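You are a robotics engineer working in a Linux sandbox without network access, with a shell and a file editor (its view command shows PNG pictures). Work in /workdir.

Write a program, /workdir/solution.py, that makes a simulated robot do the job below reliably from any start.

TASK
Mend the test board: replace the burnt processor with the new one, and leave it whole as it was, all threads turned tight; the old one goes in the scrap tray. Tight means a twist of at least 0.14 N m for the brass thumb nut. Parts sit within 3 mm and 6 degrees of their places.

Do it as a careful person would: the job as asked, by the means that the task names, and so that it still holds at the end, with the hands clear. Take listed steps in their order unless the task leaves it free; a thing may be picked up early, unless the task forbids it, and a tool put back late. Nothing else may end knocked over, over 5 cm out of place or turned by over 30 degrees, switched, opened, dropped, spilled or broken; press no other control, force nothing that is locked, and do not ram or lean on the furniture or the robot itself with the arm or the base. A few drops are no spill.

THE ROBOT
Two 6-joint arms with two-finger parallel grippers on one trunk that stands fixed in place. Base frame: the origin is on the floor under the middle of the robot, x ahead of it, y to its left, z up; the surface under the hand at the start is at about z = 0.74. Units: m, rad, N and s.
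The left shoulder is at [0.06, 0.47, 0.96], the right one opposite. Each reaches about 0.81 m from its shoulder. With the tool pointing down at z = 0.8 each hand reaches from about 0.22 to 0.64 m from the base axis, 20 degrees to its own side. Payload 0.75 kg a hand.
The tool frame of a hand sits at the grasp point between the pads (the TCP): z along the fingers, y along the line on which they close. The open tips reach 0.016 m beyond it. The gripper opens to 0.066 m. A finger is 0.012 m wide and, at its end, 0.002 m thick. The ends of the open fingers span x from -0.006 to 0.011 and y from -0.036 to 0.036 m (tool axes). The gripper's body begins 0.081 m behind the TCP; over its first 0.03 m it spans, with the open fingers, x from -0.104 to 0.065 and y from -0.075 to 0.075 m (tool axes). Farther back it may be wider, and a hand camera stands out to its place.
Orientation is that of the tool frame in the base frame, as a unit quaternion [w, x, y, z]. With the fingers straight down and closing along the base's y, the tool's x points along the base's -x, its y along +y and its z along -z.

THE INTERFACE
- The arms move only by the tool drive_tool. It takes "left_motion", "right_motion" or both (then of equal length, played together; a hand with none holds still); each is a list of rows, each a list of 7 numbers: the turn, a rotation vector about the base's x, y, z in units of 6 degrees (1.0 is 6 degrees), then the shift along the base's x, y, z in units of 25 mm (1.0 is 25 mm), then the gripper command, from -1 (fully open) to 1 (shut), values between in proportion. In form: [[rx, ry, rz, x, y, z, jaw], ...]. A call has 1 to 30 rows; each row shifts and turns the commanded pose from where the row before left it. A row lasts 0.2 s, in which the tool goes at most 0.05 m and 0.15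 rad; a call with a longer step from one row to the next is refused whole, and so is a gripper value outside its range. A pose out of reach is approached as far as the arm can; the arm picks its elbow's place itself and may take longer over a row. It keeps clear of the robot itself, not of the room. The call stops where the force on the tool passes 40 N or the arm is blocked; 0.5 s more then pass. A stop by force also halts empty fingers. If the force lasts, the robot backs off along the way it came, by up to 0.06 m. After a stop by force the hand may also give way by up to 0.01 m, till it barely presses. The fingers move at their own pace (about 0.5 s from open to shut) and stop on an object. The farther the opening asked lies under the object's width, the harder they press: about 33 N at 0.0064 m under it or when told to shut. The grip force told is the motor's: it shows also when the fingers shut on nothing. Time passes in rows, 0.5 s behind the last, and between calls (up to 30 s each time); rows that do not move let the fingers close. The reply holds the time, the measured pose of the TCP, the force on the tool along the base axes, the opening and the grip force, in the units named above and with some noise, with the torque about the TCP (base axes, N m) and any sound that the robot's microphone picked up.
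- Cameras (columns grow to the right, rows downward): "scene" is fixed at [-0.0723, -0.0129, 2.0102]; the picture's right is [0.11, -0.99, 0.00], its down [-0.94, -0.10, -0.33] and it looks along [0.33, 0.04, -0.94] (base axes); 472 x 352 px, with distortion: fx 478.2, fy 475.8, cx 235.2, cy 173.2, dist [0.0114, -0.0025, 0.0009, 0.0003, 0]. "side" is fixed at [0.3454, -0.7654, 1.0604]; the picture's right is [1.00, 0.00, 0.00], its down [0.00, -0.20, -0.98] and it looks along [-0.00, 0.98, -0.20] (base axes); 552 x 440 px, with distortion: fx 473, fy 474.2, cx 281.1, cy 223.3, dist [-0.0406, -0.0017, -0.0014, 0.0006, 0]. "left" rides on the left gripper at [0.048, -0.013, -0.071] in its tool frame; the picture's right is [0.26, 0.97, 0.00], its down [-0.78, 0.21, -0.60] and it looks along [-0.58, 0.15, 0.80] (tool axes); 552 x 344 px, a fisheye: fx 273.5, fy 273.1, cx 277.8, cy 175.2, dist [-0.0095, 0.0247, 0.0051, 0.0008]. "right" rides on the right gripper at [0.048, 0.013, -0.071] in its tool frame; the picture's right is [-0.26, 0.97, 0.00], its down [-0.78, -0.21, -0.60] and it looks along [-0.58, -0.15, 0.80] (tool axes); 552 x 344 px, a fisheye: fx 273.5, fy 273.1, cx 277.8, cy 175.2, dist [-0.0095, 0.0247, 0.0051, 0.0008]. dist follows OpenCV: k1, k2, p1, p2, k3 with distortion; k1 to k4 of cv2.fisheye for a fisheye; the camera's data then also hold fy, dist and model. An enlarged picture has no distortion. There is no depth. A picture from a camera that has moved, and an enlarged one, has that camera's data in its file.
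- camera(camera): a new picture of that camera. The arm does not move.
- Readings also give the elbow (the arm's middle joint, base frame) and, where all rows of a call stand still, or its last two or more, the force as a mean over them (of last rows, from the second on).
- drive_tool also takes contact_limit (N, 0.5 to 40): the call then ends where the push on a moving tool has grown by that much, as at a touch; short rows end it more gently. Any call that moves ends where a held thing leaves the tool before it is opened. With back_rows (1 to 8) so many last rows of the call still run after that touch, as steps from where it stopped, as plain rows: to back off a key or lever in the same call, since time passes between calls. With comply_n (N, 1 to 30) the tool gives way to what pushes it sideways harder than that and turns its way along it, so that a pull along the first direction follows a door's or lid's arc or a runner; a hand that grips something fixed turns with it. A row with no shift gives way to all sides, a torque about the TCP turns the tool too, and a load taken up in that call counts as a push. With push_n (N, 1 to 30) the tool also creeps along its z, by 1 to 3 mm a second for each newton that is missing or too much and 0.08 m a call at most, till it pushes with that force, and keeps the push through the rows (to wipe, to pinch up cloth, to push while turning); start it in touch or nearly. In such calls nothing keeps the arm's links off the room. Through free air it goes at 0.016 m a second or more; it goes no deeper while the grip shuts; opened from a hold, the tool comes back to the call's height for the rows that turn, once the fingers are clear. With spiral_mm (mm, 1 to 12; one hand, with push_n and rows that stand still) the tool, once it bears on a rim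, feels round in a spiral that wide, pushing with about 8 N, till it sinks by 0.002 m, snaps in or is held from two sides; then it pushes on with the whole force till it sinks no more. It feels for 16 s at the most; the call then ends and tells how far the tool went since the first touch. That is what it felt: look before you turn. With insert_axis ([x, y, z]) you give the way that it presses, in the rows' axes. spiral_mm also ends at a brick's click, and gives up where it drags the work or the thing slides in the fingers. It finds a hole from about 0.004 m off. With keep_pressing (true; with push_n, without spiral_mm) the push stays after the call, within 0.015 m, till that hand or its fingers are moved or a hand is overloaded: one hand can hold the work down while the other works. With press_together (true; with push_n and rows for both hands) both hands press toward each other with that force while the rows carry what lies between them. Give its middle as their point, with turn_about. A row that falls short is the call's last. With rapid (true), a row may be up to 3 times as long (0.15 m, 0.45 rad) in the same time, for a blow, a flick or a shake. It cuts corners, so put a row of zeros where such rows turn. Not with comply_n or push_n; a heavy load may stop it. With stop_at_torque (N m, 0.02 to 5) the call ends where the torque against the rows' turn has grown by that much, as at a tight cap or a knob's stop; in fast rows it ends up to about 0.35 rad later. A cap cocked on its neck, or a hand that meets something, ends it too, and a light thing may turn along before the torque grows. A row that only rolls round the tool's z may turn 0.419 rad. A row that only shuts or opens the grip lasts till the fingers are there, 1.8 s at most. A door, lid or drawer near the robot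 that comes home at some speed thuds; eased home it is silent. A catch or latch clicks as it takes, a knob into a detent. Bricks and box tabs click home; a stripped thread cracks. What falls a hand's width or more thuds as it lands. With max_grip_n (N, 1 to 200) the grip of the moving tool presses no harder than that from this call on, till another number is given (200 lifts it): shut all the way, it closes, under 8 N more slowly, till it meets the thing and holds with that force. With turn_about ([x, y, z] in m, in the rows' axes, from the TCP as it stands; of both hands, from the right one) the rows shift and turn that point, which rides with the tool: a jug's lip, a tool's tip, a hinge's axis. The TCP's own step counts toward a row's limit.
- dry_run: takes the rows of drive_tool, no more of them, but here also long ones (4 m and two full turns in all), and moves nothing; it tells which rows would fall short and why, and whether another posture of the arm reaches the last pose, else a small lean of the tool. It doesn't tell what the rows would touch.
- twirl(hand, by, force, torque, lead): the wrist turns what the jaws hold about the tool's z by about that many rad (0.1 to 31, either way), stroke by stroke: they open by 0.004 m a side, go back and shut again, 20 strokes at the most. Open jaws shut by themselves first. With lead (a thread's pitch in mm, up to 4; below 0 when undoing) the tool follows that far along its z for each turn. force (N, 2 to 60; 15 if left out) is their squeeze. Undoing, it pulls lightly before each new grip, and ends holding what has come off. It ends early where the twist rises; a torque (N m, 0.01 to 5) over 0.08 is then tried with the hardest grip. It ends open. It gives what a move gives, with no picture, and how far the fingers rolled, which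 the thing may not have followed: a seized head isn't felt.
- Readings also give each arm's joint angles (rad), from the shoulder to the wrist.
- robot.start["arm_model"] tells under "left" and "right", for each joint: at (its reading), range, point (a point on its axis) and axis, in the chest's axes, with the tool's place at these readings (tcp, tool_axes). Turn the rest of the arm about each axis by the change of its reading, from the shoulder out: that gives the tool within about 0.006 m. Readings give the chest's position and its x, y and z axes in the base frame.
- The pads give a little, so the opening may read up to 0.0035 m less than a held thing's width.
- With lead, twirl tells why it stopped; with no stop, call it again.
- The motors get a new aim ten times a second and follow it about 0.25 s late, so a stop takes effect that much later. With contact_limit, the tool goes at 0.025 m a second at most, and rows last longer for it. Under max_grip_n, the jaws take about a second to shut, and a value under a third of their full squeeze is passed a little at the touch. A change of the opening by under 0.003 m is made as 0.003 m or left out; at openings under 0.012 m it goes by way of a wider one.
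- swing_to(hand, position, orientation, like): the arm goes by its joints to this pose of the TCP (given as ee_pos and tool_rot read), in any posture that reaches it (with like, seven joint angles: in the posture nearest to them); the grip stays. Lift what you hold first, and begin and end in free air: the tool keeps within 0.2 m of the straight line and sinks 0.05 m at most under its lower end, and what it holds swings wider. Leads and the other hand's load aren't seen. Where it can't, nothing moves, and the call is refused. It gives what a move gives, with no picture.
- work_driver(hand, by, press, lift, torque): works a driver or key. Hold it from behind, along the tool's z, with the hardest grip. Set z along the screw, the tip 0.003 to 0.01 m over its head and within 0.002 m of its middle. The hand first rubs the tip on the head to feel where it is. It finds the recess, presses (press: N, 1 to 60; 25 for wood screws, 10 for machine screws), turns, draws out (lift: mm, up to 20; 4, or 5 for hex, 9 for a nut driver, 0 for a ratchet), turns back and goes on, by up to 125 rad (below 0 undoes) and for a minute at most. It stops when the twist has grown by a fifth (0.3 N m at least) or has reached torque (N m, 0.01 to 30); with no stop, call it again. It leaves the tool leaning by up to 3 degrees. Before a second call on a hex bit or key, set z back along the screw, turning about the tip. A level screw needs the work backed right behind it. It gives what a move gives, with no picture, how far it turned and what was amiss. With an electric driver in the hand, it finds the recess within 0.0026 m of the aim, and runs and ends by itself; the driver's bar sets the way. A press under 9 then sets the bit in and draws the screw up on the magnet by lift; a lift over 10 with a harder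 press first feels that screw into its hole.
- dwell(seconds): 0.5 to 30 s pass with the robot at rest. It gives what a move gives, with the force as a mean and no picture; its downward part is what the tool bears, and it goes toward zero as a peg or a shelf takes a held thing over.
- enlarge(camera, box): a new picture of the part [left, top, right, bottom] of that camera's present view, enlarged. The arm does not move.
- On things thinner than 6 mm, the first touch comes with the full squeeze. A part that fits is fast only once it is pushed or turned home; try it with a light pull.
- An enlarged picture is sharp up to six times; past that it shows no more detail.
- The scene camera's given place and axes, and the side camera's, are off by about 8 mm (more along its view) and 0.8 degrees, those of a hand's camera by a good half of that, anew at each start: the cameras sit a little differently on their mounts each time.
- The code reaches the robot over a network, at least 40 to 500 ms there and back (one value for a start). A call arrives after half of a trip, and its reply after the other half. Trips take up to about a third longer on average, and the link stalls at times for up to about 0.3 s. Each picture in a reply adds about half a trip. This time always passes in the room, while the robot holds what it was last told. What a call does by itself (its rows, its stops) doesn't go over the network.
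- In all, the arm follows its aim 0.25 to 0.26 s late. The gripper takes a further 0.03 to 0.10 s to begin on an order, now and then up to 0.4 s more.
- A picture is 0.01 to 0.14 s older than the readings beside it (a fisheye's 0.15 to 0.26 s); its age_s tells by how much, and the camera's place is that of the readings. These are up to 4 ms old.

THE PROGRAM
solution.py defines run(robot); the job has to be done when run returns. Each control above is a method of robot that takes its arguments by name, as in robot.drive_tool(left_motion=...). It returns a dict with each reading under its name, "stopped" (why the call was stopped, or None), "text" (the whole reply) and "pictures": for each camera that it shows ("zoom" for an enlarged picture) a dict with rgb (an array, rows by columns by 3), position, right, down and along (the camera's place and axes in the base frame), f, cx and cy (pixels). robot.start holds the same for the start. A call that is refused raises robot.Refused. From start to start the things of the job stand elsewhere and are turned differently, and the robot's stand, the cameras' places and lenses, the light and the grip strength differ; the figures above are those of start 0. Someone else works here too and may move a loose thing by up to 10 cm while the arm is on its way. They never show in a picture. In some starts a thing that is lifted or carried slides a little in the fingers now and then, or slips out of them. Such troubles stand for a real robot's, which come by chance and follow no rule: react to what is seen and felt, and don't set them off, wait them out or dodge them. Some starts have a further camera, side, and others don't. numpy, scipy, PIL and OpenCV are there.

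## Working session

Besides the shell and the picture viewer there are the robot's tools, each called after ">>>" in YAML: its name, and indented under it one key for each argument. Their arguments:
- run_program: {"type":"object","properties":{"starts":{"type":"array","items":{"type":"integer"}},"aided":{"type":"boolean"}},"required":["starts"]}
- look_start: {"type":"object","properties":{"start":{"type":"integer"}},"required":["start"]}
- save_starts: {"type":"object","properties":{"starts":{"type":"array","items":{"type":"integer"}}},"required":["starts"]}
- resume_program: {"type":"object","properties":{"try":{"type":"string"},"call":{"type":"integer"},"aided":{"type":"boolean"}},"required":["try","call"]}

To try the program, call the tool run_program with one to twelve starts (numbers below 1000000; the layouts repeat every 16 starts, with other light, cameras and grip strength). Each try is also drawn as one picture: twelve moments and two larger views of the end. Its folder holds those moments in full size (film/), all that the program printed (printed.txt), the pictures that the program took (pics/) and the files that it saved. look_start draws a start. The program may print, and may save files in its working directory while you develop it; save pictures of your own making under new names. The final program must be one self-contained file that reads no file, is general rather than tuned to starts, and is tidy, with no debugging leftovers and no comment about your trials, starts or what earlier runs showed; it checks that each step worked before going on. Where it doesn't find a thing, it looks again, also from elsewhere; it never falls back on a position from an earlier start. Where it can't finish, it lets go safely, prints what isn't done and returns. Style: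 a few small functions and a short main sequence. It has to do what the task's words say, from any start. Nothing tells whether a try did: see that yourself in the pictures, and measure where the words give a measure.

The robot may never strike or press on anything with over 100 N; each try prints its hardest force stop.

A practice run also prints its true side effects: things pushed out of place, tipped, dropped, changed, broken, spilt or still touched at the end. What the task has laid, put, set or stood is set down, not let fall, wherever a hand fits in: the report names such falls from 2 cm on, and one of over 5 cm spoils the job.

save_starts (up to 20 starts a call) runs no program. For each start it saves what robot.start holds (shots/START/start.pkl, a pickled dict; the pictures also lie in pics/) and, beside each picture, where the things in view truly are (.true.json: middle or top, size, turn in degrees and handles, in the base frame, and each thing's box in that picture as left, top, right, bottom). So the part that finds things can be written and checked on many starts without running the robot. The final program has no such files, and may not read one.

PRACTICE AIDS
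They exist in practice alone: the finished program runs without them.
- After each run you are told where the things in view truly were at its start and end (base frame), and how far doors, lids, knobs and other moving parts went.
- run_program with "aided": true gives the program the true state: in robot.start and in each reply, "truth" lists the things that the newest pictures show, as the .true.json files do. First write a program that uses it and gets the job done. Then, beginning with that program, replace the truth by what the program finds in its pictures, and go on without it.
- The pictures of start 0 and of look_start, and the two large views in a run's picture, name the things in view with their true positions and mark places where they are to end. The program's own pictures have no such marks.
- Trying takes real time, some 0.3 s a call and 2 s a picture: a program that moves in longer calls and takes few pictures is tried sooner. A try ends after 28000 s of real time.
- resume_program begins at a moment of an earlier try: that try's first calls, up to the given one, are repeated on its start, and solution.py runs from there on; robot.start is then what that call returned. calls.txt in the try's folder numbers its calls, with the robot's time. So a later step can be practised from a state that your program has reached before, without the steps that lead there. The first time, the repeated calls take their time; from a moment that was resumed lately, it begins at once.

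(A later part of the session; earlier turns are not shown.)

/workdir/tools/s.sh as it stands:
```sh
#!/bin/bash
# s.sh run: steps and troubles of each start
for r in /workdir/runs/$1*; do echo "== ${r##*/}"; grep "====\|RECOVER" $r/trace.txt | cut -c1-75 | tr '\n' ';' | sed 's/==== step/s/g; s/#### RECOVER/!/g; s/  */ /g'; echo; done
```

>>> run_program:
  starts: [6,10,13,4,3,5]
  aided: true

```text
start 6: the program ran to its end; ended at 1449 s after 1140 calls; force stops 0; side effects: none; picture: runs/045_start6/film.png
truly, at the start (base frame, m): new processor middle [0.311, -0.234, 0.755], turned -104.0 degrees; finned aluminium block middle [0.462, -0.038, 0.78], turned -90.0 degrees; black clamp bar middle [0.462, -0.038, 0.773], turned -90.0 degrees; brass thumb nut middle [0.462, 0.022, 0.788], turned -90.0 degrees; brass thumb nut middle [0.462, -0.098, 0.788], turned -90.0 degrees; rig scrap top [0.457, -0.213, 0.744], turned -103.0 degrees; pink chip rest middle [0.312, 0.167, 0.746], turned -90.0 degrees; pink chip rest middle [0.311, -0.234, 0.746], turned -104.0 degrees; black blower middle [0.317, -0.415, 0.745], turned -98.0 degrees; scrap tray middle [0.457, -0.213, 0.751], turned -103.0 degrees; disk caddy middle [0.437, -0.413, 0.745], turned -87.0 degrees; swab tube middle [0.365, 0.357, 0.781], turned -90.0 degrees; copper heat pipe middle [0.547, -0.508, 0.753], turned -90.0 degrees; blue main board middle [0.377, -0.56, 0.748], turned -88.0 degrees; pink cooler rest middle [0.547, -0.51, 0.748], turned -90.0 degrees; green swab lid middle [0.365, 0.413, 0.748], turned -90.0 degrees
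truly, at the end (base frame, m): new processor middle [0.462, -0.038, 0.761], turned -90.0 degrees; finned aluminium block middle [0.462, -0.038, 0.78], turned -90.0 degrees; black clamp bar middle [0.463, -0.037, 0.774], turned -90.0 degrees; brass thumb nut middle [0.462, 0.022, 0.789], turned -160.0 degrees; brass thumb nut middle [0.462, -0.098, 0.788], turned -122.0 degrees; burnt processor middle [0.448, -0.219, 0.746], turned -102.0 degrees; rig scrap top [0.457, -0.213, 0.744], turned -103.0 degrees; yellow dusting brush middle [0.365, 0.47, 0.785], turned -90.0 degrees; blue spray bottle middle [0.365, 0.585, 0.793], turned -90.0 degrees; orange spray cap middle [0.365, 0.525, 0.752], turned -90.0 degrees; blue main board middle [0.377, -0.56, 0.748], turned -88.0 degrees; black blower middle [0.317, -0.415, 0.745], turned -98.0 degrees; swab tube middle [0.365, 0.357, 0.781], turned -90.0 degrees; green swab lid middle [0.365, 0.413, 0.748], turned -90.0 degrees; disk caddy middle [0.437, -0.413, 0.745], turned -87.0 degrees; copper heat pipe middle [0.547, -0.508, 0.753], turned -90.0 degrees
DONE

start 10: the program ran to its end; ended at 1060 s after 893 calls; force stops 0; side effects: rig chip is still touched; picture: runs/045_start10/film.png
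truly, at the start (base frame, m): new processor middle [0.315, -0.034, 0.755], turned -96.0 degrees; finned aluminium block middle [0.462, 0.062, 0.78], turned -90.0 degrees; black clamp bar middle [0.462, 0.062, 0.773], turned -90.0 degrees; brass thumb nut middle [0.462, 0.122, 0.788], turned -90.0 degrees; brass thumb nut middle [0.462, 0.002, 0.788], turned -90.0 degrees; rig scrap top [0.487, -0.138, 0.744], turned -90.0 degrees; scrap tray middle [0.487, -0.138, 0.751], turned -90.0 degrees; pink chip rest middle [0.315, -0.034, 0.746], turned -96.0 degrees; disk caddy middle [0.437, -0.313, 0.745], turned -87.0 degrees; black blower middle [0.317, -0.315, 0.745], turned -98.0 degrees; copper heat pipe middle [0.547, -0.408, 0.753], turned -90.0 degrees; pink chip rest middle [0.312, 0.267, 0.746], turned -90.0 degrees; pink cooler rest middle [0.547, -0.41, 0.748], turned -90.0 degrees; blue main board middle [0.377, -0.46, 0.748], turned -88.0 degrees; swab tube middle [0.365, 0.457, 0.781], turned -90.0 degrees; left lid hinge middle [0.647, -0.445, 0.766], turned -95.0 degrees
truly, at the end (base frame, m): new processor middle [0.295, 0.512, 1.01], turned 0.0 degrees; finned aluminium block middle [0.459, 0.256, 0.757], turned -91.0 degrees; black clamp bar middle [0.459, 0.256, 0.75], turned -91.0 degrees; brass thumb nut middle [0.342, 0.201, 0.75], turned 57.0 degrees; brass thumb nut middle [0.322, 0.165, 0.75], turned 38.0 degrees; burnt processor middle [0.478, -0.144, 0.746], turned -90.0 degrees; rig scrap top [0.487, -0.138, 0.744], turned -90.0 degrees; disk caddy middle [0.437, -0.313, 0.745], turned -87.0 degrees; copper heat pipe middle [0.547, -0.408, 0.753], turned -90.0 degrees; pink cooler rest middle [0.547, -0.41, 0.748], turned -90.0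 degrees; black blower middle [0.317, -0.315, 0.745], turned -98.0 degrees; blue main board middle [0.377, -0.46, 0.748], turned -88.0 degrees; yellow dusting brush middle [0.365, 0.57, 0.785], turned -90.0 degrees; swab tube middle [0.365, 0.457, 0.781], turned -90.0 degrees; green swab lid middle [0.365, 0.513, 0.748], turned -90.0 degrees; scrap tray middle [0.487, -0.138, 0.751], turned -90.0 degrees
Trouble: stopped in row 12 (left hand): the arm was blocked (hand on something outside); the commanded pose is now the measured one
Trouble: the new processor is not as it should be
Trouble: the new processor is nowhere to be seen
Trouble: the new processor is nowhere to be seen
Trouble: the new processor is nowhere to be seen
Trouble: the new processor is nowhere to be seen
Trouble: the new processor is nowhere to be seen
FAILED Trouble('the new processor is nowhere to be seen')

start 13: the program ran to its end; ended at 1059 s after 672 calls; force stops 0; side effects: none; picture: runs/045_start13/film.png
truly, at the start (base frame, m): new processor middle [0.278, -0.009, 0.755], turned -59.0 degrees; finned aluminium block middle [0.362, 0.212, 0.78], turned -90.0 degrees; black clamp bar middle [0.362, 0.212, 0.773], turned -90.0 degrees; brass thumb nut middle [0.362, 0.272, 0.788], turned -90.0 degrees; brass thumb nut middle [0.362, 0.152, 0.788], turned -90.0 degrees; rig scrap top [0.387, 0.012, 0.744], turned -90.0 degrees; scrap tray middle [0.387, 0.012, 0.751], turned -90.0 degrees; pink chip rest middle [0.278, -0.009, 0.746], turned -59.0 degrees; disk caddy middle [0.337, -0.163, 0.745], turned -87.0 degrees; black blower middle [0.217, -0.165, 0.745], turned -98.0 degrees; copper heat pipe middle [0.447, -0.258, 0.753], turned -90.0 degrees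; test board leaflet middle [0.601, 0.12, 0.873], turned -84.0 degrees; pink cooler rest middle [0.447, -0.26, 0.748], turned -90.0 degrees; swab tube middle [0.265, 0.607, 0.781], turned -90.0 degrees; blue main board middle [0.277, -0.31, 0.748], turned -88.0 degrees; pink chip rest middle [0.212, 0.417, 0.746], turned -90.0 degrees
truly, at the end (base frame, m): new processor middle [0.294, -0.029, 0.75], turned -58.0 degrees; finned aluminium block middle [0.38, 0.405, 0.757], turned -90.0 degrees; black clamp bar middle [0.381, 0.405, 0.75], turned -90.0 degrees; brass thumb nut middle [0.308, 0.345, 0.75], turned 65.0 degrees; brass thumb nut middle [0.251, 0.081, 0.75], turned 76.0 degrees; burnt processor middle [0.382, 0.019, 0.746], turned -90.0 degrees; rig scrap top [0.387, 0.012, 0.744], turned -90.0 degrees; pink chip rest middle [0.278, -0.01, 0.746], turned -59.0 degrees; scrap tray middle [0.387, 0.012, 0.751], turned -90.0 degrees; disk caddy middle [0.337, -0.163, 0.745], turned -87.0 degrees; black blower middle [0.217, -0.165, 0.745], turned -98.0 degrees; copper heat pipe middle [0.447, -0.258, 0.753], turned -90.0 degrees; pink cooler rest middle [0.447, -0.26, 0.748], turned -90.0 degrees; blue main board middle [0.277, -0.31, 0.748], turned -88.0 degrees; test board leaflet middle [0.601, 0.12, 0.873], turned -84.0 degrees; left lid hinge middle [0.547, -0.295, 0.766], turned -95.0 degrees
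Trouble: the new processor is not as it should be
Trouble: the new processor is not as it should be
Trouble: the new processor is not as it should be
Trouble: the new processor is not as it should be
Trouble: the new processor is not as it should be
Trouble: the new processor is not as it should be
FAILED Trouble('the new processor is not as it should be')

start 4: the program ran to its end; ended at 1600 s after 1240 calls; force stops 0; side effects: none; picture: runs/045_start4/film.png
truly, at the start (base frame, m): new processor middle [0.299, -0.094, 0.755], turned -99.0 degrees; finned aluminium block middle [0.412, 0.112, 0.78], turned -90.0 degrees; black clamp bar middle [0.412, 0.112, 0.773], turned -90.0 degrees; brass thumb nut middle [0.412, 0.172, 0.788], turned -90.0 degrees; brass thumb nut middle [0.412, 0.052, 0.788], turned -90.0 degrees; rig scrap top [0.417, -0.092, 0.744], turned 161.0 degrees; pink chip rest middle [0.299, -0.094, 0.746], turned -99.0 degrees; scrap tray middle [0.417, -0.092, 0.751], turned 161.0 degrees; disk caddy middle [0.387, -0.263, 0.745], turned -87.0 degrees; pink chip rest middle [0.262, 0.317, 0.746], turned -90.0 degrees; black blower middle [0.267, -0.265, 0.745], turned -98.0 degrees; copper heat pipe middle [0.497, -0.358, 0.753], turned -90.0 degrees; swab tube middle [0.315, 0.507, 0.781], turned -90.0 degrees; pink cooler rest middle [0.497, -0.36, 0.748], turned -90.0 degrees; test board leaflet middle [0.714, 0.01, 0.873], turned -84.0 degrees; blue main board middle [0.327, -0.41, 0.748], turned -88.0 degrees
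truly, at the end (base frame, m): new processor middle [0.412, 0.112, 0.761], turned -90.0 degrees; finned aluminium block middle [0.412, 0.112, 0.78], turned -90.0 degrees; black clamp bar middle [0.411, 0.112, 0.773], turned -90.0 degrees; brass thumb nut middle [0.412, 0.172, 0.788], turned -137.0 degrees; brass thumb nut middle [0.412, 0.052, 0.789], turned 41.0 degrees; burnt processor middle [0.413, -0.085, 0.746], turned -109.0 degrees; rig scrap top [0.417, -0.092, 0.744], turned 161.0 degrees; swab tube middle [0.315, 0.507, 0.781], turned -90.0 degrees; yellow dusting brush middle [0.315, 0.62, 0.785], turned -90.0 degrees; green swab lid middle [0.315, 0.563, 0.748], turned -90.0 degrees; blue main board middle [0.327, -0.41, 0.748], turned -88.0 degrees; orange spray cap middle [0.315, 0.675, 0.752], turned -90.0 degrees; blue spray bottle middle [0.315, 0.735, 0.793], turned -90.0 degrees; pink chip rest middle [0.262, 0.317, 0.746], turned -90.0 degrees; black blower middle [0.267, -0.265, 0.745], turned -98.0 degrees; pink cooler rest middle [0.497, -0.36, 0.748], turned -90.0 degrees
Trouble: stopped in row 1 (left hand): the held thing left the tool; the commanded pose is now the measured one
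DONE

start 3: the program ran to its end; ended at 668 s after 579 calls; force stops 0; side effects: none; picture: runs/045_start3/film.png
truly, at the start (base frame, m): new processor middle [0.273, -0.03, 0.755], turned -61.0 degrees; finned aluminium block middle [0.412, 0.112, 0.78], turned -90.0 degrees; black clamp bar middle [0.412, 0.112, 0.773], turned -90.0 degrees; brass thumb nut middle [0.412, 0.172, 0.788], turned -90.0 degrees; brass thumb nut middle [0.412, 0.052, 0.788], turned -90.0 degrees; rig scrap top [0.437, -0.088, 0.744], turned -90.0 degrees; pink chip rest middle [0.273, -0.03, 0.746], turned -61.0 degrees; scrap tray middle [0.437, -0.088, 0.751], turned -90.0 degrees; pink chip rest middle [0.262, 0.317, 0.746], turned -90.0 degrees; disk caddy middle [0.387, -0.263, 0.745], turned -87.0 degrees; test board leaflet middle [0.627, 0.028, 0.873], turned -91.0 degrees; black blower middle [0.267, -0.265, 0.745], turned -98.0 degrees; swab tube middle [0.315, 0.507, 0.781], turned -90.0 degrees; copper heat pipe middle [0.497, -0.358, 0.753], turned -90.0 degrees; pink cooler rest middle [0.497, -0.36, 0.748], turned -90.0 degrees; green swab lid middle [0.315, 0.563, 0.748], turned -90.0 degrees
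truly, at the end (base frame, m): new processor middle [0.291, -0.046, 0.75], turned -61.0 degrees; finned aluminium block middle [0.414, 0.305, 0.757], turned -91.0 degrees; black clamp bar middle [0.414, 0.304, 0.75], turned -91.0 degrees; brass thumb nut middle [0.291, 0.25, 0.75], turned 79.0 degrees; brass thumb nut middle [0.253, 0.248, 0.75], turned 69.0 degrees; burnt processor middle [0.431, -0.082, 0.746], turned -88.0 degrees; rig scrap top [0.437, -0.088, 0.744], turned -90.0 degrees; pink chip rest middle [0.273, -0.031, 0.746], turned -61.0 degrees; scrap tray middle [0.437, -0.088, 0.751], turned -90.0 degrees; black blower middle [0.267, -0.265, 0.745], turned -98.0 degrees; disk caddy middle [0.387, -0.263, 0.745], turned -87.0 degrees; blue main board middle [0.327, -0.41, 0.748], turned -88.0 degrees; test board leaflet middle [0.627, 0.028, 0.873], turned -91.0 degrees; copper heat pipe middle [0.497, -0.358, 0.753], turned -90.0 degrees; pink cooler rest middle [0.497, -0.36, 0.748], turned -90.0 degrees; pink chip rest middle [0.262, 0.317, 0.746], turned -90.0 degrees
Trouble: the new processor is not as it should be
Trouble: the new processor is not as it should be
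Trouble: the new processor is not as it should be
Trouble: the new processor is not as it should be
Trouble: the new processor is not as it should be
Trouble: the new processor is not as it should be
FAILED Trouble('the new processor is not as it should be')

start 5: the program ran to its end; ended at 1184 s after 1050 calls; force stops 0; side effects: none; picture: runs/045_start5/film.png
truly, at the start (base frame, m): new processor middle [0.303, -0.056, 0.755], turned -69.0 degrees; finned aluminium block middle [0.412, 0.112, 0.78], turned -90.0 degrees; black clamp bar middle [0.412, 0.112, 0.773], turned -90.0 degrees; brass thumb nut middle [0.412, 0.172, 0.788], turned -90.0 degrees; brass thumb nut middle [0.412, 0.052, 0.788], turned -90.0 degrees; rig scrap top [0.408, -0.061, 0.744], turned -83.0 degrees; pink chip rest middle [0.303, -0.056, 0.746], turned -69.0 degrees; scrap tray middle [0.408, -0.061, 0.751], turned -83.0 degrees; disk caddy middle [0.387, -0.263, 0.745], turned -87.0 degrees; black blower middle [0.267, -0.265, 0.745], turned -98.0 degrees; copper heat pipe middle [0.497, -0.358, 0.753], turned -90.0 degrees; pink chip rest middle [0.262, 0.317, 0.746], turned -90.0 degrees; test board leaflet middle [0.65, 0.012, 0.873], turned -104.0 degrees; pink cooler rest middle [0.497, -0.36, 0.748], turned -90.0 degrees; blue main board middle [0.327, -0.41, 0.748], turned -88.0 degrees
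truly, at the end (base frame, m): new processor middle [0.412, 0.112, 0.761], turned -90.0 degrees; finned aluminium block middle [0.412, 0.112, 0.78], turned -90.0 degrees; black clamp bar middle [0.413, 0.112, 0.774], turned -90.0 degrees; brass thumb nut middle [0.412, 0.172, 0.789], turned -20.0 degrees; brass thumb nut middle [0.412, 0.052, 0.788], turned -2.0 degrees; burnt processor middle [0.403, -0.055, 0.746], turned -83.0 degrees; rig scrap top [0.408, -0.061, 0.744], turned -83.0 degrees; swab tube middle [0.315, 0.507, 0.781], turned -90.0 degrees; yellow dusting brush middle [0.315, 0.62, 0.785], turned -90.0 degrees; green swab lid middle [0.315, 0.563, 0.748], turned -90.0 degrees; blue main board middle [0.327, -0.41, 0.748], turned -88.0 degrees; orange spray cap middle [0.315, 0.675, 0.752], turned -90.0 degrees; blue spray bottle middle [0.315, 0.735, 0.793], turned -90.0 degrees; pink chip rest middle [0.262, 0.317, 0.746], turned -90.0 degrees; pink cooler rest middle [0.497, -0.36, 0.748], turned -90.0 degrees; black blower middle [0.267, -0.265, 0.745], turned -98.0 degrees
Trouble: the new processor is not as it should be
DONE
```

```bash
cd /workdir; tools/s.sh 045
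```

```text
== 045_start10
 0 s 0; 33 s 1; 158 s 2; 247 ! stopped in row 12 (left hand): the arm was blocked (hand ; 340 s 3; 388 s 4; 523 s 5; 552 ! the new processor is not as it should be; 641 ! the new processor is nowhere to be seen; 704 ! the new processor is nowhere to be seen; 767 ! the new processor is nowhere to be seen; 830 ! the new processor is nowhere to be seen; 893 ! the new processor is nowhere to be seen; tr(f's {k}'); job.persist(step);
== 045_start13
 0 s 0; 34 s 1; 169 s 2; 304 s 3; 361 s 4; 429 s 5; 464 ! the new processor is not as it should be; 519 ! the new processor is not as it should be; 591 ! the new processor is not as it should be; 618 ! the new processor is not as it should be; 645 ! the new processor is not as it should be; 672 ! the new processor is not as it should be; tr(f's {k}'); job.persist(step);
== 045_start3
 0 s 0; 33 s 1; 168 s 2; 311 s 3; 360 s 4; 425 s 5; 454 ! the new processor is not as it should be; 514 ! the new processor is not as it should be; 552 ! the new processor is not as it should be; 561 ! the new processor is not as it should be; 570 ! the new processor is not as it should be; 579 ! the new processor is not as it should be; tr(f's {k}'); job.persist(step);
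== 045_start4
 0 s 0; 35 s 1; 182 s 2; 323 s 3; 377 s 4; 443 s 5; 568 s 6; 640 s 7; 793 s 8; 947 s 9;1008 s 10;1047 ! stopped in row 1 (left hand): the held thing left the too;1126 s 11;1237 s 12;
== 045_start5
 0 s 0; 35 s 1; 170 s 2; 303 s 3; 355 s 4; 427 s 5; 453 ! the new processor is not as it should be; 533 s 6; 599 s 7; 741 s 8; 895 s 9; 945 s 10;1000 s 11;1047 s 12;
== 045_start6
 0 s 0; 35 s 1; 182 s 2; 347 s 3; 393 s 4; 463 s 5; 521 s 6; 604 s 7; 775 s 8; 943 s 9;1029 s 10;1086 s 11;1137 s 12;
```

```bash
cd /workdir && wc -l src/*.py && cat src/a_base.py src/b_view.py
```

```text
  121 src/a_base.py
  234 src/b_view.py
  318 src/c_arm.py
  225 src/d_parts.py
  236 src/e_hand.py
  285 src/f_job.py
  102 src/z_dev.py
 1521 total
"""Replace the burnt processor of the test board.

All places are given in the board's frame: the origin lies under the middle of the socket,
x runs from the memory slots to the ports, y along the clamp bar, and z is the base's height.
The hand cameras track the print on the circuit board, which tells where the hands truly are.
"""
from copy import copy

import cv2
import numpy as np
from numpy.linalg import inv, norm
from scipy.ndimage import map_coordinates
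from scipy.optimize import least_squares
from scipy.spatial.transform import Rotation

MM = 0.001
DEG = np.pi / 180
TABLE = 0.740
PCB = 0.754
PCB_SIDE = 0.170
TIP = 0.016
OPEN = 0.066
STROKE = 2.9
PLATFORM_FRONT, PLATFORM_TOP, COLUMN = 0.172, 0.832, 0.085


class Trouble(Exception):
    """A step that did not work."""


# ---------------------------------------------------------------- geometry

def frame(place=(0, 0, 0), turn=(0, 0, 0)):
    pose = np.eye(4)
    pose[:3, :3] = cv2.Rodrigues(np.array(turn, float))[0]
    pose[:3, 3] = place
    return pose


def frame_of_axes(place, axes):
    return frame(place, Rotation.from_matrix(np.transpose(axes)).as_rotvec())


def upright(x, y, z, yaw=0.0):
    return frame((x, y, z), (0, 0, yaw))


def downward(x, y, z, yaw=0.0):
    """The tool with its fingers straight down; at yaw 0 they close along y."""
    return upright(x, y, z, yaw) @ np.diag([-1.0, 1, -1, 1])


def nudged(pose, shift=(0, 0, 0), turn=(0, 0, 0)):
    """The pose shifted, and turned about its own origin, along the fixed axes."""
    moved = frame(turn=turn) @ pose
    moved[:3, 3] = pose[:3, 3] + shift
    return moved


def raised(pose, height):
    return nudged(pose, (0, 0, height))


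def at_height(pose, height):
    return raised(pose, height - pose[2, 3])


def apart(one, other):
    """How far two poses lie apart, seen from above."""
    return norm(one[:2, 3] - other[:2, 3])


def tilt_of(pose):
    return np.arccos(np.clip(pose[2, 2], -1, 1))


def gap(goal, pose):
    """The turn and the shift that lead from pose to goal."""
    turn = Rotation.from_matrix(goal[:3, :3] @ pose[:3, :3].T).as_rotvec()
    return np.r_[turn, goal[:3, 3] - pose[:3, 3]]


def carry(pose, points):
    return np.asarray(points) @ pose[:3, :3].T + pose[:3, 3]


def yaw_of(pose):
    return np.arctan2(-pose[0, 1], pose[1, 1])


def wrapped(angle, period=2 * np.pi):
    return (angle + period / 2) % period - period / 2


def cuboid(length, width, low, high):
    return np.array([[x * length / 2, y * width / 2, z]
                     for z in (high, low) for x, y in ((1, 1), (-1, 1), (-1, -1), (1, -1))])


def cylinder(radius, low, high):
    angles = np.arange(24) * 15 * DEG
    return np.array([[radius * np.cos(a), radius * np.sin(a), z] for z in (high, low) for a in angles])


def finger(width, side, length=0.02):
    """The corners of the end of a finger in the tool frame."""
    tip = np.array([[x, y, 16] for x in (-1.5, 8.5) for y in (0, 1.6)]) * MM
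    back = np.array([[x, y, -4] for x in (-8.5, 12.4) for y in (1.9, 10.6)]) * MM
    return (np.r_[tip, tip + (back - tip) * length / 0.02] + (0, width / 2, 0)) * (1, side, 1)


def gripper(width):
    """Points on the outer edges of the gripper in the tool frame: fingers, rail, motor, camera and its box."""
    half = width / 2 / MM
    edges = [[(x, half + 2, 16), (4 * x, half + 27, -55), (3 * x, 76, -80), (3 * x, 76, -100), (4 * x, 30, -200)]
             for x in (-7, 7)] + [[(50, 25, -70), (66, 25, -85), (25, 25, -105)],
                                  [(-60, 20, -118), (-97, 20, -98), (-110, 20, -120)]]
    points = np.concatenate([np.linspace(a, b, 6) for edge in edges for a, b in zip(edge, edge[1:])])
    return np.r_[points, points * (1, -1, 1)] * MM


# ---------------------------------------------------------------- pictures

class View:
    """A picture with its lens and its camera's pose."""

    def __init__(self, picture, gain=1.0):
        self.rgb = (picture["rgb"] * gain).astype(np.float32)
        self.focus = np.array([picture["f"], picture.get("fy", picture["f"])])
        self.centre = np.array([picture["cx"], picture["cy"]])
        self.model = picture.get("model")
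        self.dist = picture.get("dist")
        self.pose = frame_of_axes(picture["position"], [picture[a] for a in ("right", "down", "along")])

    def project(self, points, pose=None):
        pose = self.pose if pose is None else pose
        local = (np.asarray(points) - pose[:3, 3]) @ pose[:3, :3]
        k = self.dist
        if self.model == "fisheye":
            radius = norm(local[..., :2], axis=-1, keepdims=True) + 1e-12
            angle = np.arctan2(radius, local[..., 2:])
            flat = local[..., :2] / radius * angle * np.polyval([k[3], k[2], k[1], k[0], 1], angle ** 2)
        else:
            flat = local[..., :2] / np.maximum(local[..., 2:], 1e-4)
            if self.model:
                flat = flat * np.polyval([k[1], k[0], 1], (flat ** 2).sum(-1, keepdims=True))
        return flat * self.focus + self.centre

    def scaled(self, factor):
        view = copy(self)
        view.rgb = cv2.resize(self.rgb, None, fx=factor, fy=factor, interpolation=cv2.INTER_AREA)
        view.focus, view.centre = self.focus * factor, (self.centre + 0.5) * factor - 0.5
        return view

    def box_round(self, points):
        pixels = self.project(points)
        size = self.rgb.shape[1::-1]
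        low = np.clip(pixels.min(0), 0, np.subtract(size, 40))
        return [int(v) for v in (*low, *np.clip(pixels.max(0), low + 40, size))]

    def silhouette(self, bodies):
        """The pixels that convex bodies cover."""
        mask = np.zeros(self.rgb.shape[:2], np.uint8)
        for corners in bodies:
            cv2.fillConvexPoly(mask, cv2.convexHull(np.rint(self.project(corners)).clip(-3000, 3000).astype(np.int32)), 1)
        return mask

    def flatten(self, grid):
        """The picture as it would lie on a grid of places; black where it shows nothing."""
        pixels = np.clip(self.project(grid), -9, 9999).astype(np.float32)
        return cv2.remap(self.rgb, pixels, None, cv2.INTER_CUBIC)

    def balance(self):
        """The gains that take the colour cast out, by the grey mat round the board."""
        places = grid(upright(0, 0, TABLE), 0.125, 2 * MM)
        colours = self.flatten(places)
        grey = np.median(colours[(abs(places[..., :2]).max(-1) > 0.1) & colours.any(-1)], 0)
        return grey[1] / grey * (0.96, 1, 1.02)


def grid(pose, half, step):
    """Square-spaced places on the xy plane of a pose; rows run along x."""
    along = np.arange(-round(half / step), round(half / step) + 1) * step
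    return carry(pose, np.stack(np.broadcast_arrays(along[:, None], along[None, :], 0.0), -1))


def blurred(image, sigma):
    return cv2.GaussianBlur(image.astype(np.float32), (0, 0), sigma)


def redness(rgb):
    return rgb[..., 0] - (rgb[..., 1] + rgb[..., 2]) / 2


def is_red(rgb):
    red, green, blue = np.moveaxis(rgb + 4, -1, 0)
    return (red > 1.25 * green) & (red > 1.15 * blue) & (green < 1.35 * blue)


def blobs(mask, places, bridge=1):
    """The smallest rectangles round the patches of a mask: (pose, length, width, fill)."""
    step = norm(places[1, 0] - places[0, 0])
    mask = cv2.morphologyEx(mask.astype(np.uint8), cv2.MORPH_CLOSE, np.ones((bridge, bridge)))
    found = []
    for contour in cv2.findContours(mask, cv2.RETR_EXTERNAL, cv2.CHAIN_APPROX_SIMPLE)[0]:
        corners = places[contour[:, 0, 1], contour[:, 0, 0]]
        (x, y), sides, angle = cv2.minAreaRect(corners[:, :2].astype(np.float32))
        if min(sides) > 2 * step:
            yaw = wrapped((angle + 90 * (sides[1] > sides[0])) * DEG, np.pi)
            fill = cv2.contourArea(cv2.convexHull(contour)) * step ** 2 / np.prod(sides)
            found.append((upright(x, y, corners[0, 2], yaw), max(sides) + step, min(sides) + step, fill))
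    return found


def trace(score, corners, reach):
    """Points on the hull of corners, with the nearby places where the score falls most steeply."""
    hull = cv2.convexHull(corners.astype(np.float32), returnPoints=False)[:, 0]
    first, second = hull, np.roll(hull, -1)
    lengths = norm(corners[second] - corners[first], axis=1)
    spots = np.linspace(0, lengths.sum(), 200, endpoint=False) + 0.5
    edge = np.minimum(np.searchsorted(np.cumsum(lengths), spots), len(hull) - 1)
    share = (1 - (np.cumsum(lengths)[edge] - spots) / lengths[edge])[:, None]
    mix = np.eye(len(corners))[first[edge]] * (1 - share) + np.eye(len(corners))[second[edge]] * share
    normals = (corners[second] - corners[first])[edge, ::-1] * (1, -1) / lengths[edge, None]
    steps = np.arange(-reach - 1, reach + 1.1, 0.5)
    probes = (mix @ corners)[:, None] + steps[None, :, None] * normals[:, None]
    profile = map_coordinates(score, [probes[..., 1], probes[..., 0]], order=1, cval=np.nan)
    fall = np.nan_to_num(profile[:, :-2] - profile[:, 2:])
    best = (fall * (1 - 0.5 * (steps[1:-1] / (reach + 1)) ** 2))[:, 1:-1].argmax(1) + 1
    before, peak, after = (fall[np.arange(len(best)), best + d] for d in (-1, 0, 1))
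    offset = steps[best + 1] + np.clip((after - before) / (4 * (2 * peak - before - after) + 1e-6), -0.5, 0.5)
    seen = np.isfinite(profile[:, len(steps) // 2])
    sharp = seen & (peak > max(1.0, 0.2 * np.percentile(peak[seen], 70) if seen.any() else 0))
    return mix[sharp], normals[sharp], ((mix @ corners) * normals).sum(1)[sharp] + offset[sharp], seen.sum()


def fit_outlines(scores, shapes, spread, reaches):
    """Fit convex outlines to the edges of score pictures.

    shapes(x) gives the corners in each picture; spread is how far x may lie from zero.
    Returns x and the share of the visible outline that lies on an edge.
    """
    x = np.zeros(len(spread))

    def misses(x):
        return np.concatenate([((mix @ corners) * normals).sum(1) - found
                               for corners, (mix, normals, found, _) in zip(shapes(x * spread), traces)])

    for reach in reaches:
        traces = [trace(score, corners, reach) for score, corners in zip(scores, shapes(x * spread))]
        soft = max(reach / 4, 0.7)
        x = least_squares(lambda x: np.r_[softened(misses(x), soft), 3 * soft * x], x, max_nfev=12).x
    return x * spread, (abs(misses(x)) < 1.5).sum() / max(sum(t[3] for t in traces), 60)


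def softened(misses, scale):
    """Residuals whose squares grow only slowly beyond scale."""
    return np.sign(misses) * scale * np.sqrt(np.log1p((misses / scale) ** 2))


# ---------------------------------------------------------------- the board as a landmark

MAP_STEP = 0.4 * MM
MAP = grid(upright(0, 0, PCB), 0.12, MAP_STEP)
PATCH = 16


def print_of(flat):
    """The fine print of the circuit board in a flattened picture, and where it is seen."""
    seen = cv2.morphologyEx(is_red(blurred(flat, 2.5)).astype(np.uint8), cv2.MORPH_CLOSE, np.ones((7, 7)))
    seen = cv2.erode(seen, np.ones((5, 5)))
    light = np.log(np.maximum(flat[..., 1] + 0.3 * flat[..., 0], 0) + 10)
    return np.clip(blurred(light, 1.0) - blurred(light, 3), -0.15, 0.15) * seen, seen


def match_print(view, known, reach):
    """Places on the board, and the pixels at which the view shows them."""
    fine, seen = print_of(view.flatten(MAP))
    known = np.pad(known, reach)
    pairs = []
    for row in range(PATCH, len(fine) - PATCH, PATCH):
        for col in range(PATCH, len(fine) - PATCH, PATCH):
            patch = np.s_[row - PATCH:row + PATCH + 1, col - PATCH:col + PATCH + 1]
            if seen[patch].mean() < 0.7:
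                continue
            around = known[row - PATCH:row + PATCH + 1 + 2 * reach, col - PATCH:col + PATCH + 1 + 2 * reach]
            likeness = cv2.matchTemplate(around, fine[patch], cv2.TM_CCOEFF_NORMED)
            _, top, _, (j, i) = cv2.minMaxLoc(likeness)
            if top > 0.35 and 0 < min(i, j) and max(i, j) < 2 * reach:
                sides = np.array([likeness[i - 1:i + 2:2, j], likeness[i, j - 1:j + 2:2]])
                peak = (i, j) + (sides[:, 1] - sides[:, 0]) / (4 * top - 2 * sides.sum(1) + 1e-9)
                pairs.append([row, col, *(peak - reach + (row, col))])
    if len(pairs) < 12:
        return None
    pairs = np.array(pairs)
    agree = cv2.findHomography(pairs[:, :2], pairs[:, 2:], cv2.RANSAC, 1 + reach / 60, maxIters=8000)[1]
    if agree is None or agree.sum() < 12:
        return None
    shown, true = (MAP[0, 0] + np.c_[p, np.zeros(len(p))] * MAP_STEP
                   for p in np.hsplit(pairs[agree[:, 0] > 0], 2))
    return true, view.project(shown)


class Bench:
    """The fixed camera, tied to the board, and the map of the board's print."""

    def __init__(self, robot):
        self.robot = robot
        self.base = self.shift = np.eye(4)
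        self.overview = self.known = self.gain = None

    def map_board(self):
        self.overview = View(self.robot.camera(camera="scene")["pictures"]["scene"])
        self.base = self.shift = inv(self.outline_board())
        self.overview.pose = self.shift @ self.overview.pose
        self.gain = self.overview.balance()
        self.align()
        quarters = [self.zoom(carry(upright(x, y, PCB), cuboid(0.1, 0.1, 0, 0)))
                    for x in (-0.042, 0.042) for y in (-0.042, 0.042)]
        prints, seen = zip(*(print_of(view.flatten(MAP)) for view in quarters))
        self.known = (sum(prints) / np.maximum(sum(seen), 1)).astype(np.float32)

    def zoom(self, points):
        reply = self.robot.enlarge(camera="scene", box=self.overview.box_round(points))
        view = View(reply["pictures"]["zoom"], self.gain)
        view.pose = self.shift @ view.pose
        return view

    def outline_board(self):
        places = grid(upright(0.45, 0, PCB), 0.6, 2.5 * MM)
        reds = blobs(is_red(self.overview.flatten(places)), places, bridge=7)
        squares = [(abs(length - PCB_SIDE) + abs(width - PCB_SIDE) + 0.03 * (1 - fill), pose)
                   for pose, length, width, fill in reds]
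        miss, pose = min(squares, key=lambda s: s[0], default=(1, None))
        if miss > 0.04:
            raise Trouble("the test board is not in sight")
        return upright(pose[0, 3], pose[1, 3], 0, wrapped(yaw_of(pose), np.pi / 2))

    def align(self):
        """Correct the camera's pose so that the circuit board's outline fits."""
        slab = cuboid(PCB_SIDE, PCB_SIDE, -1.6 * MM, 0)
        view = self.zoom(carry(upright(0, 0, PCB), slab * 1.12))

        def lying(x):
            return frame(x[:3] + (0, 0, PCB), x[3:])

        x, match = fit_outlines([blurred(redness(view.rgb), 0.8)], lambda x: [view.project(carry(lying(x), slab))],
                                np.array([0.01, 0.01, 0.02, 0.01, 0.01, 0.05]), (10, 5, 3, 2))
        if match < 0.6:
            raise Trouble("the outline of the test board is hidden")
        correction = upright(0, 0, PCB) @ inv(lying(x))
        self.shift = correction @ self.shift
        self.overview.pose = correction @ self.overview.pose
```

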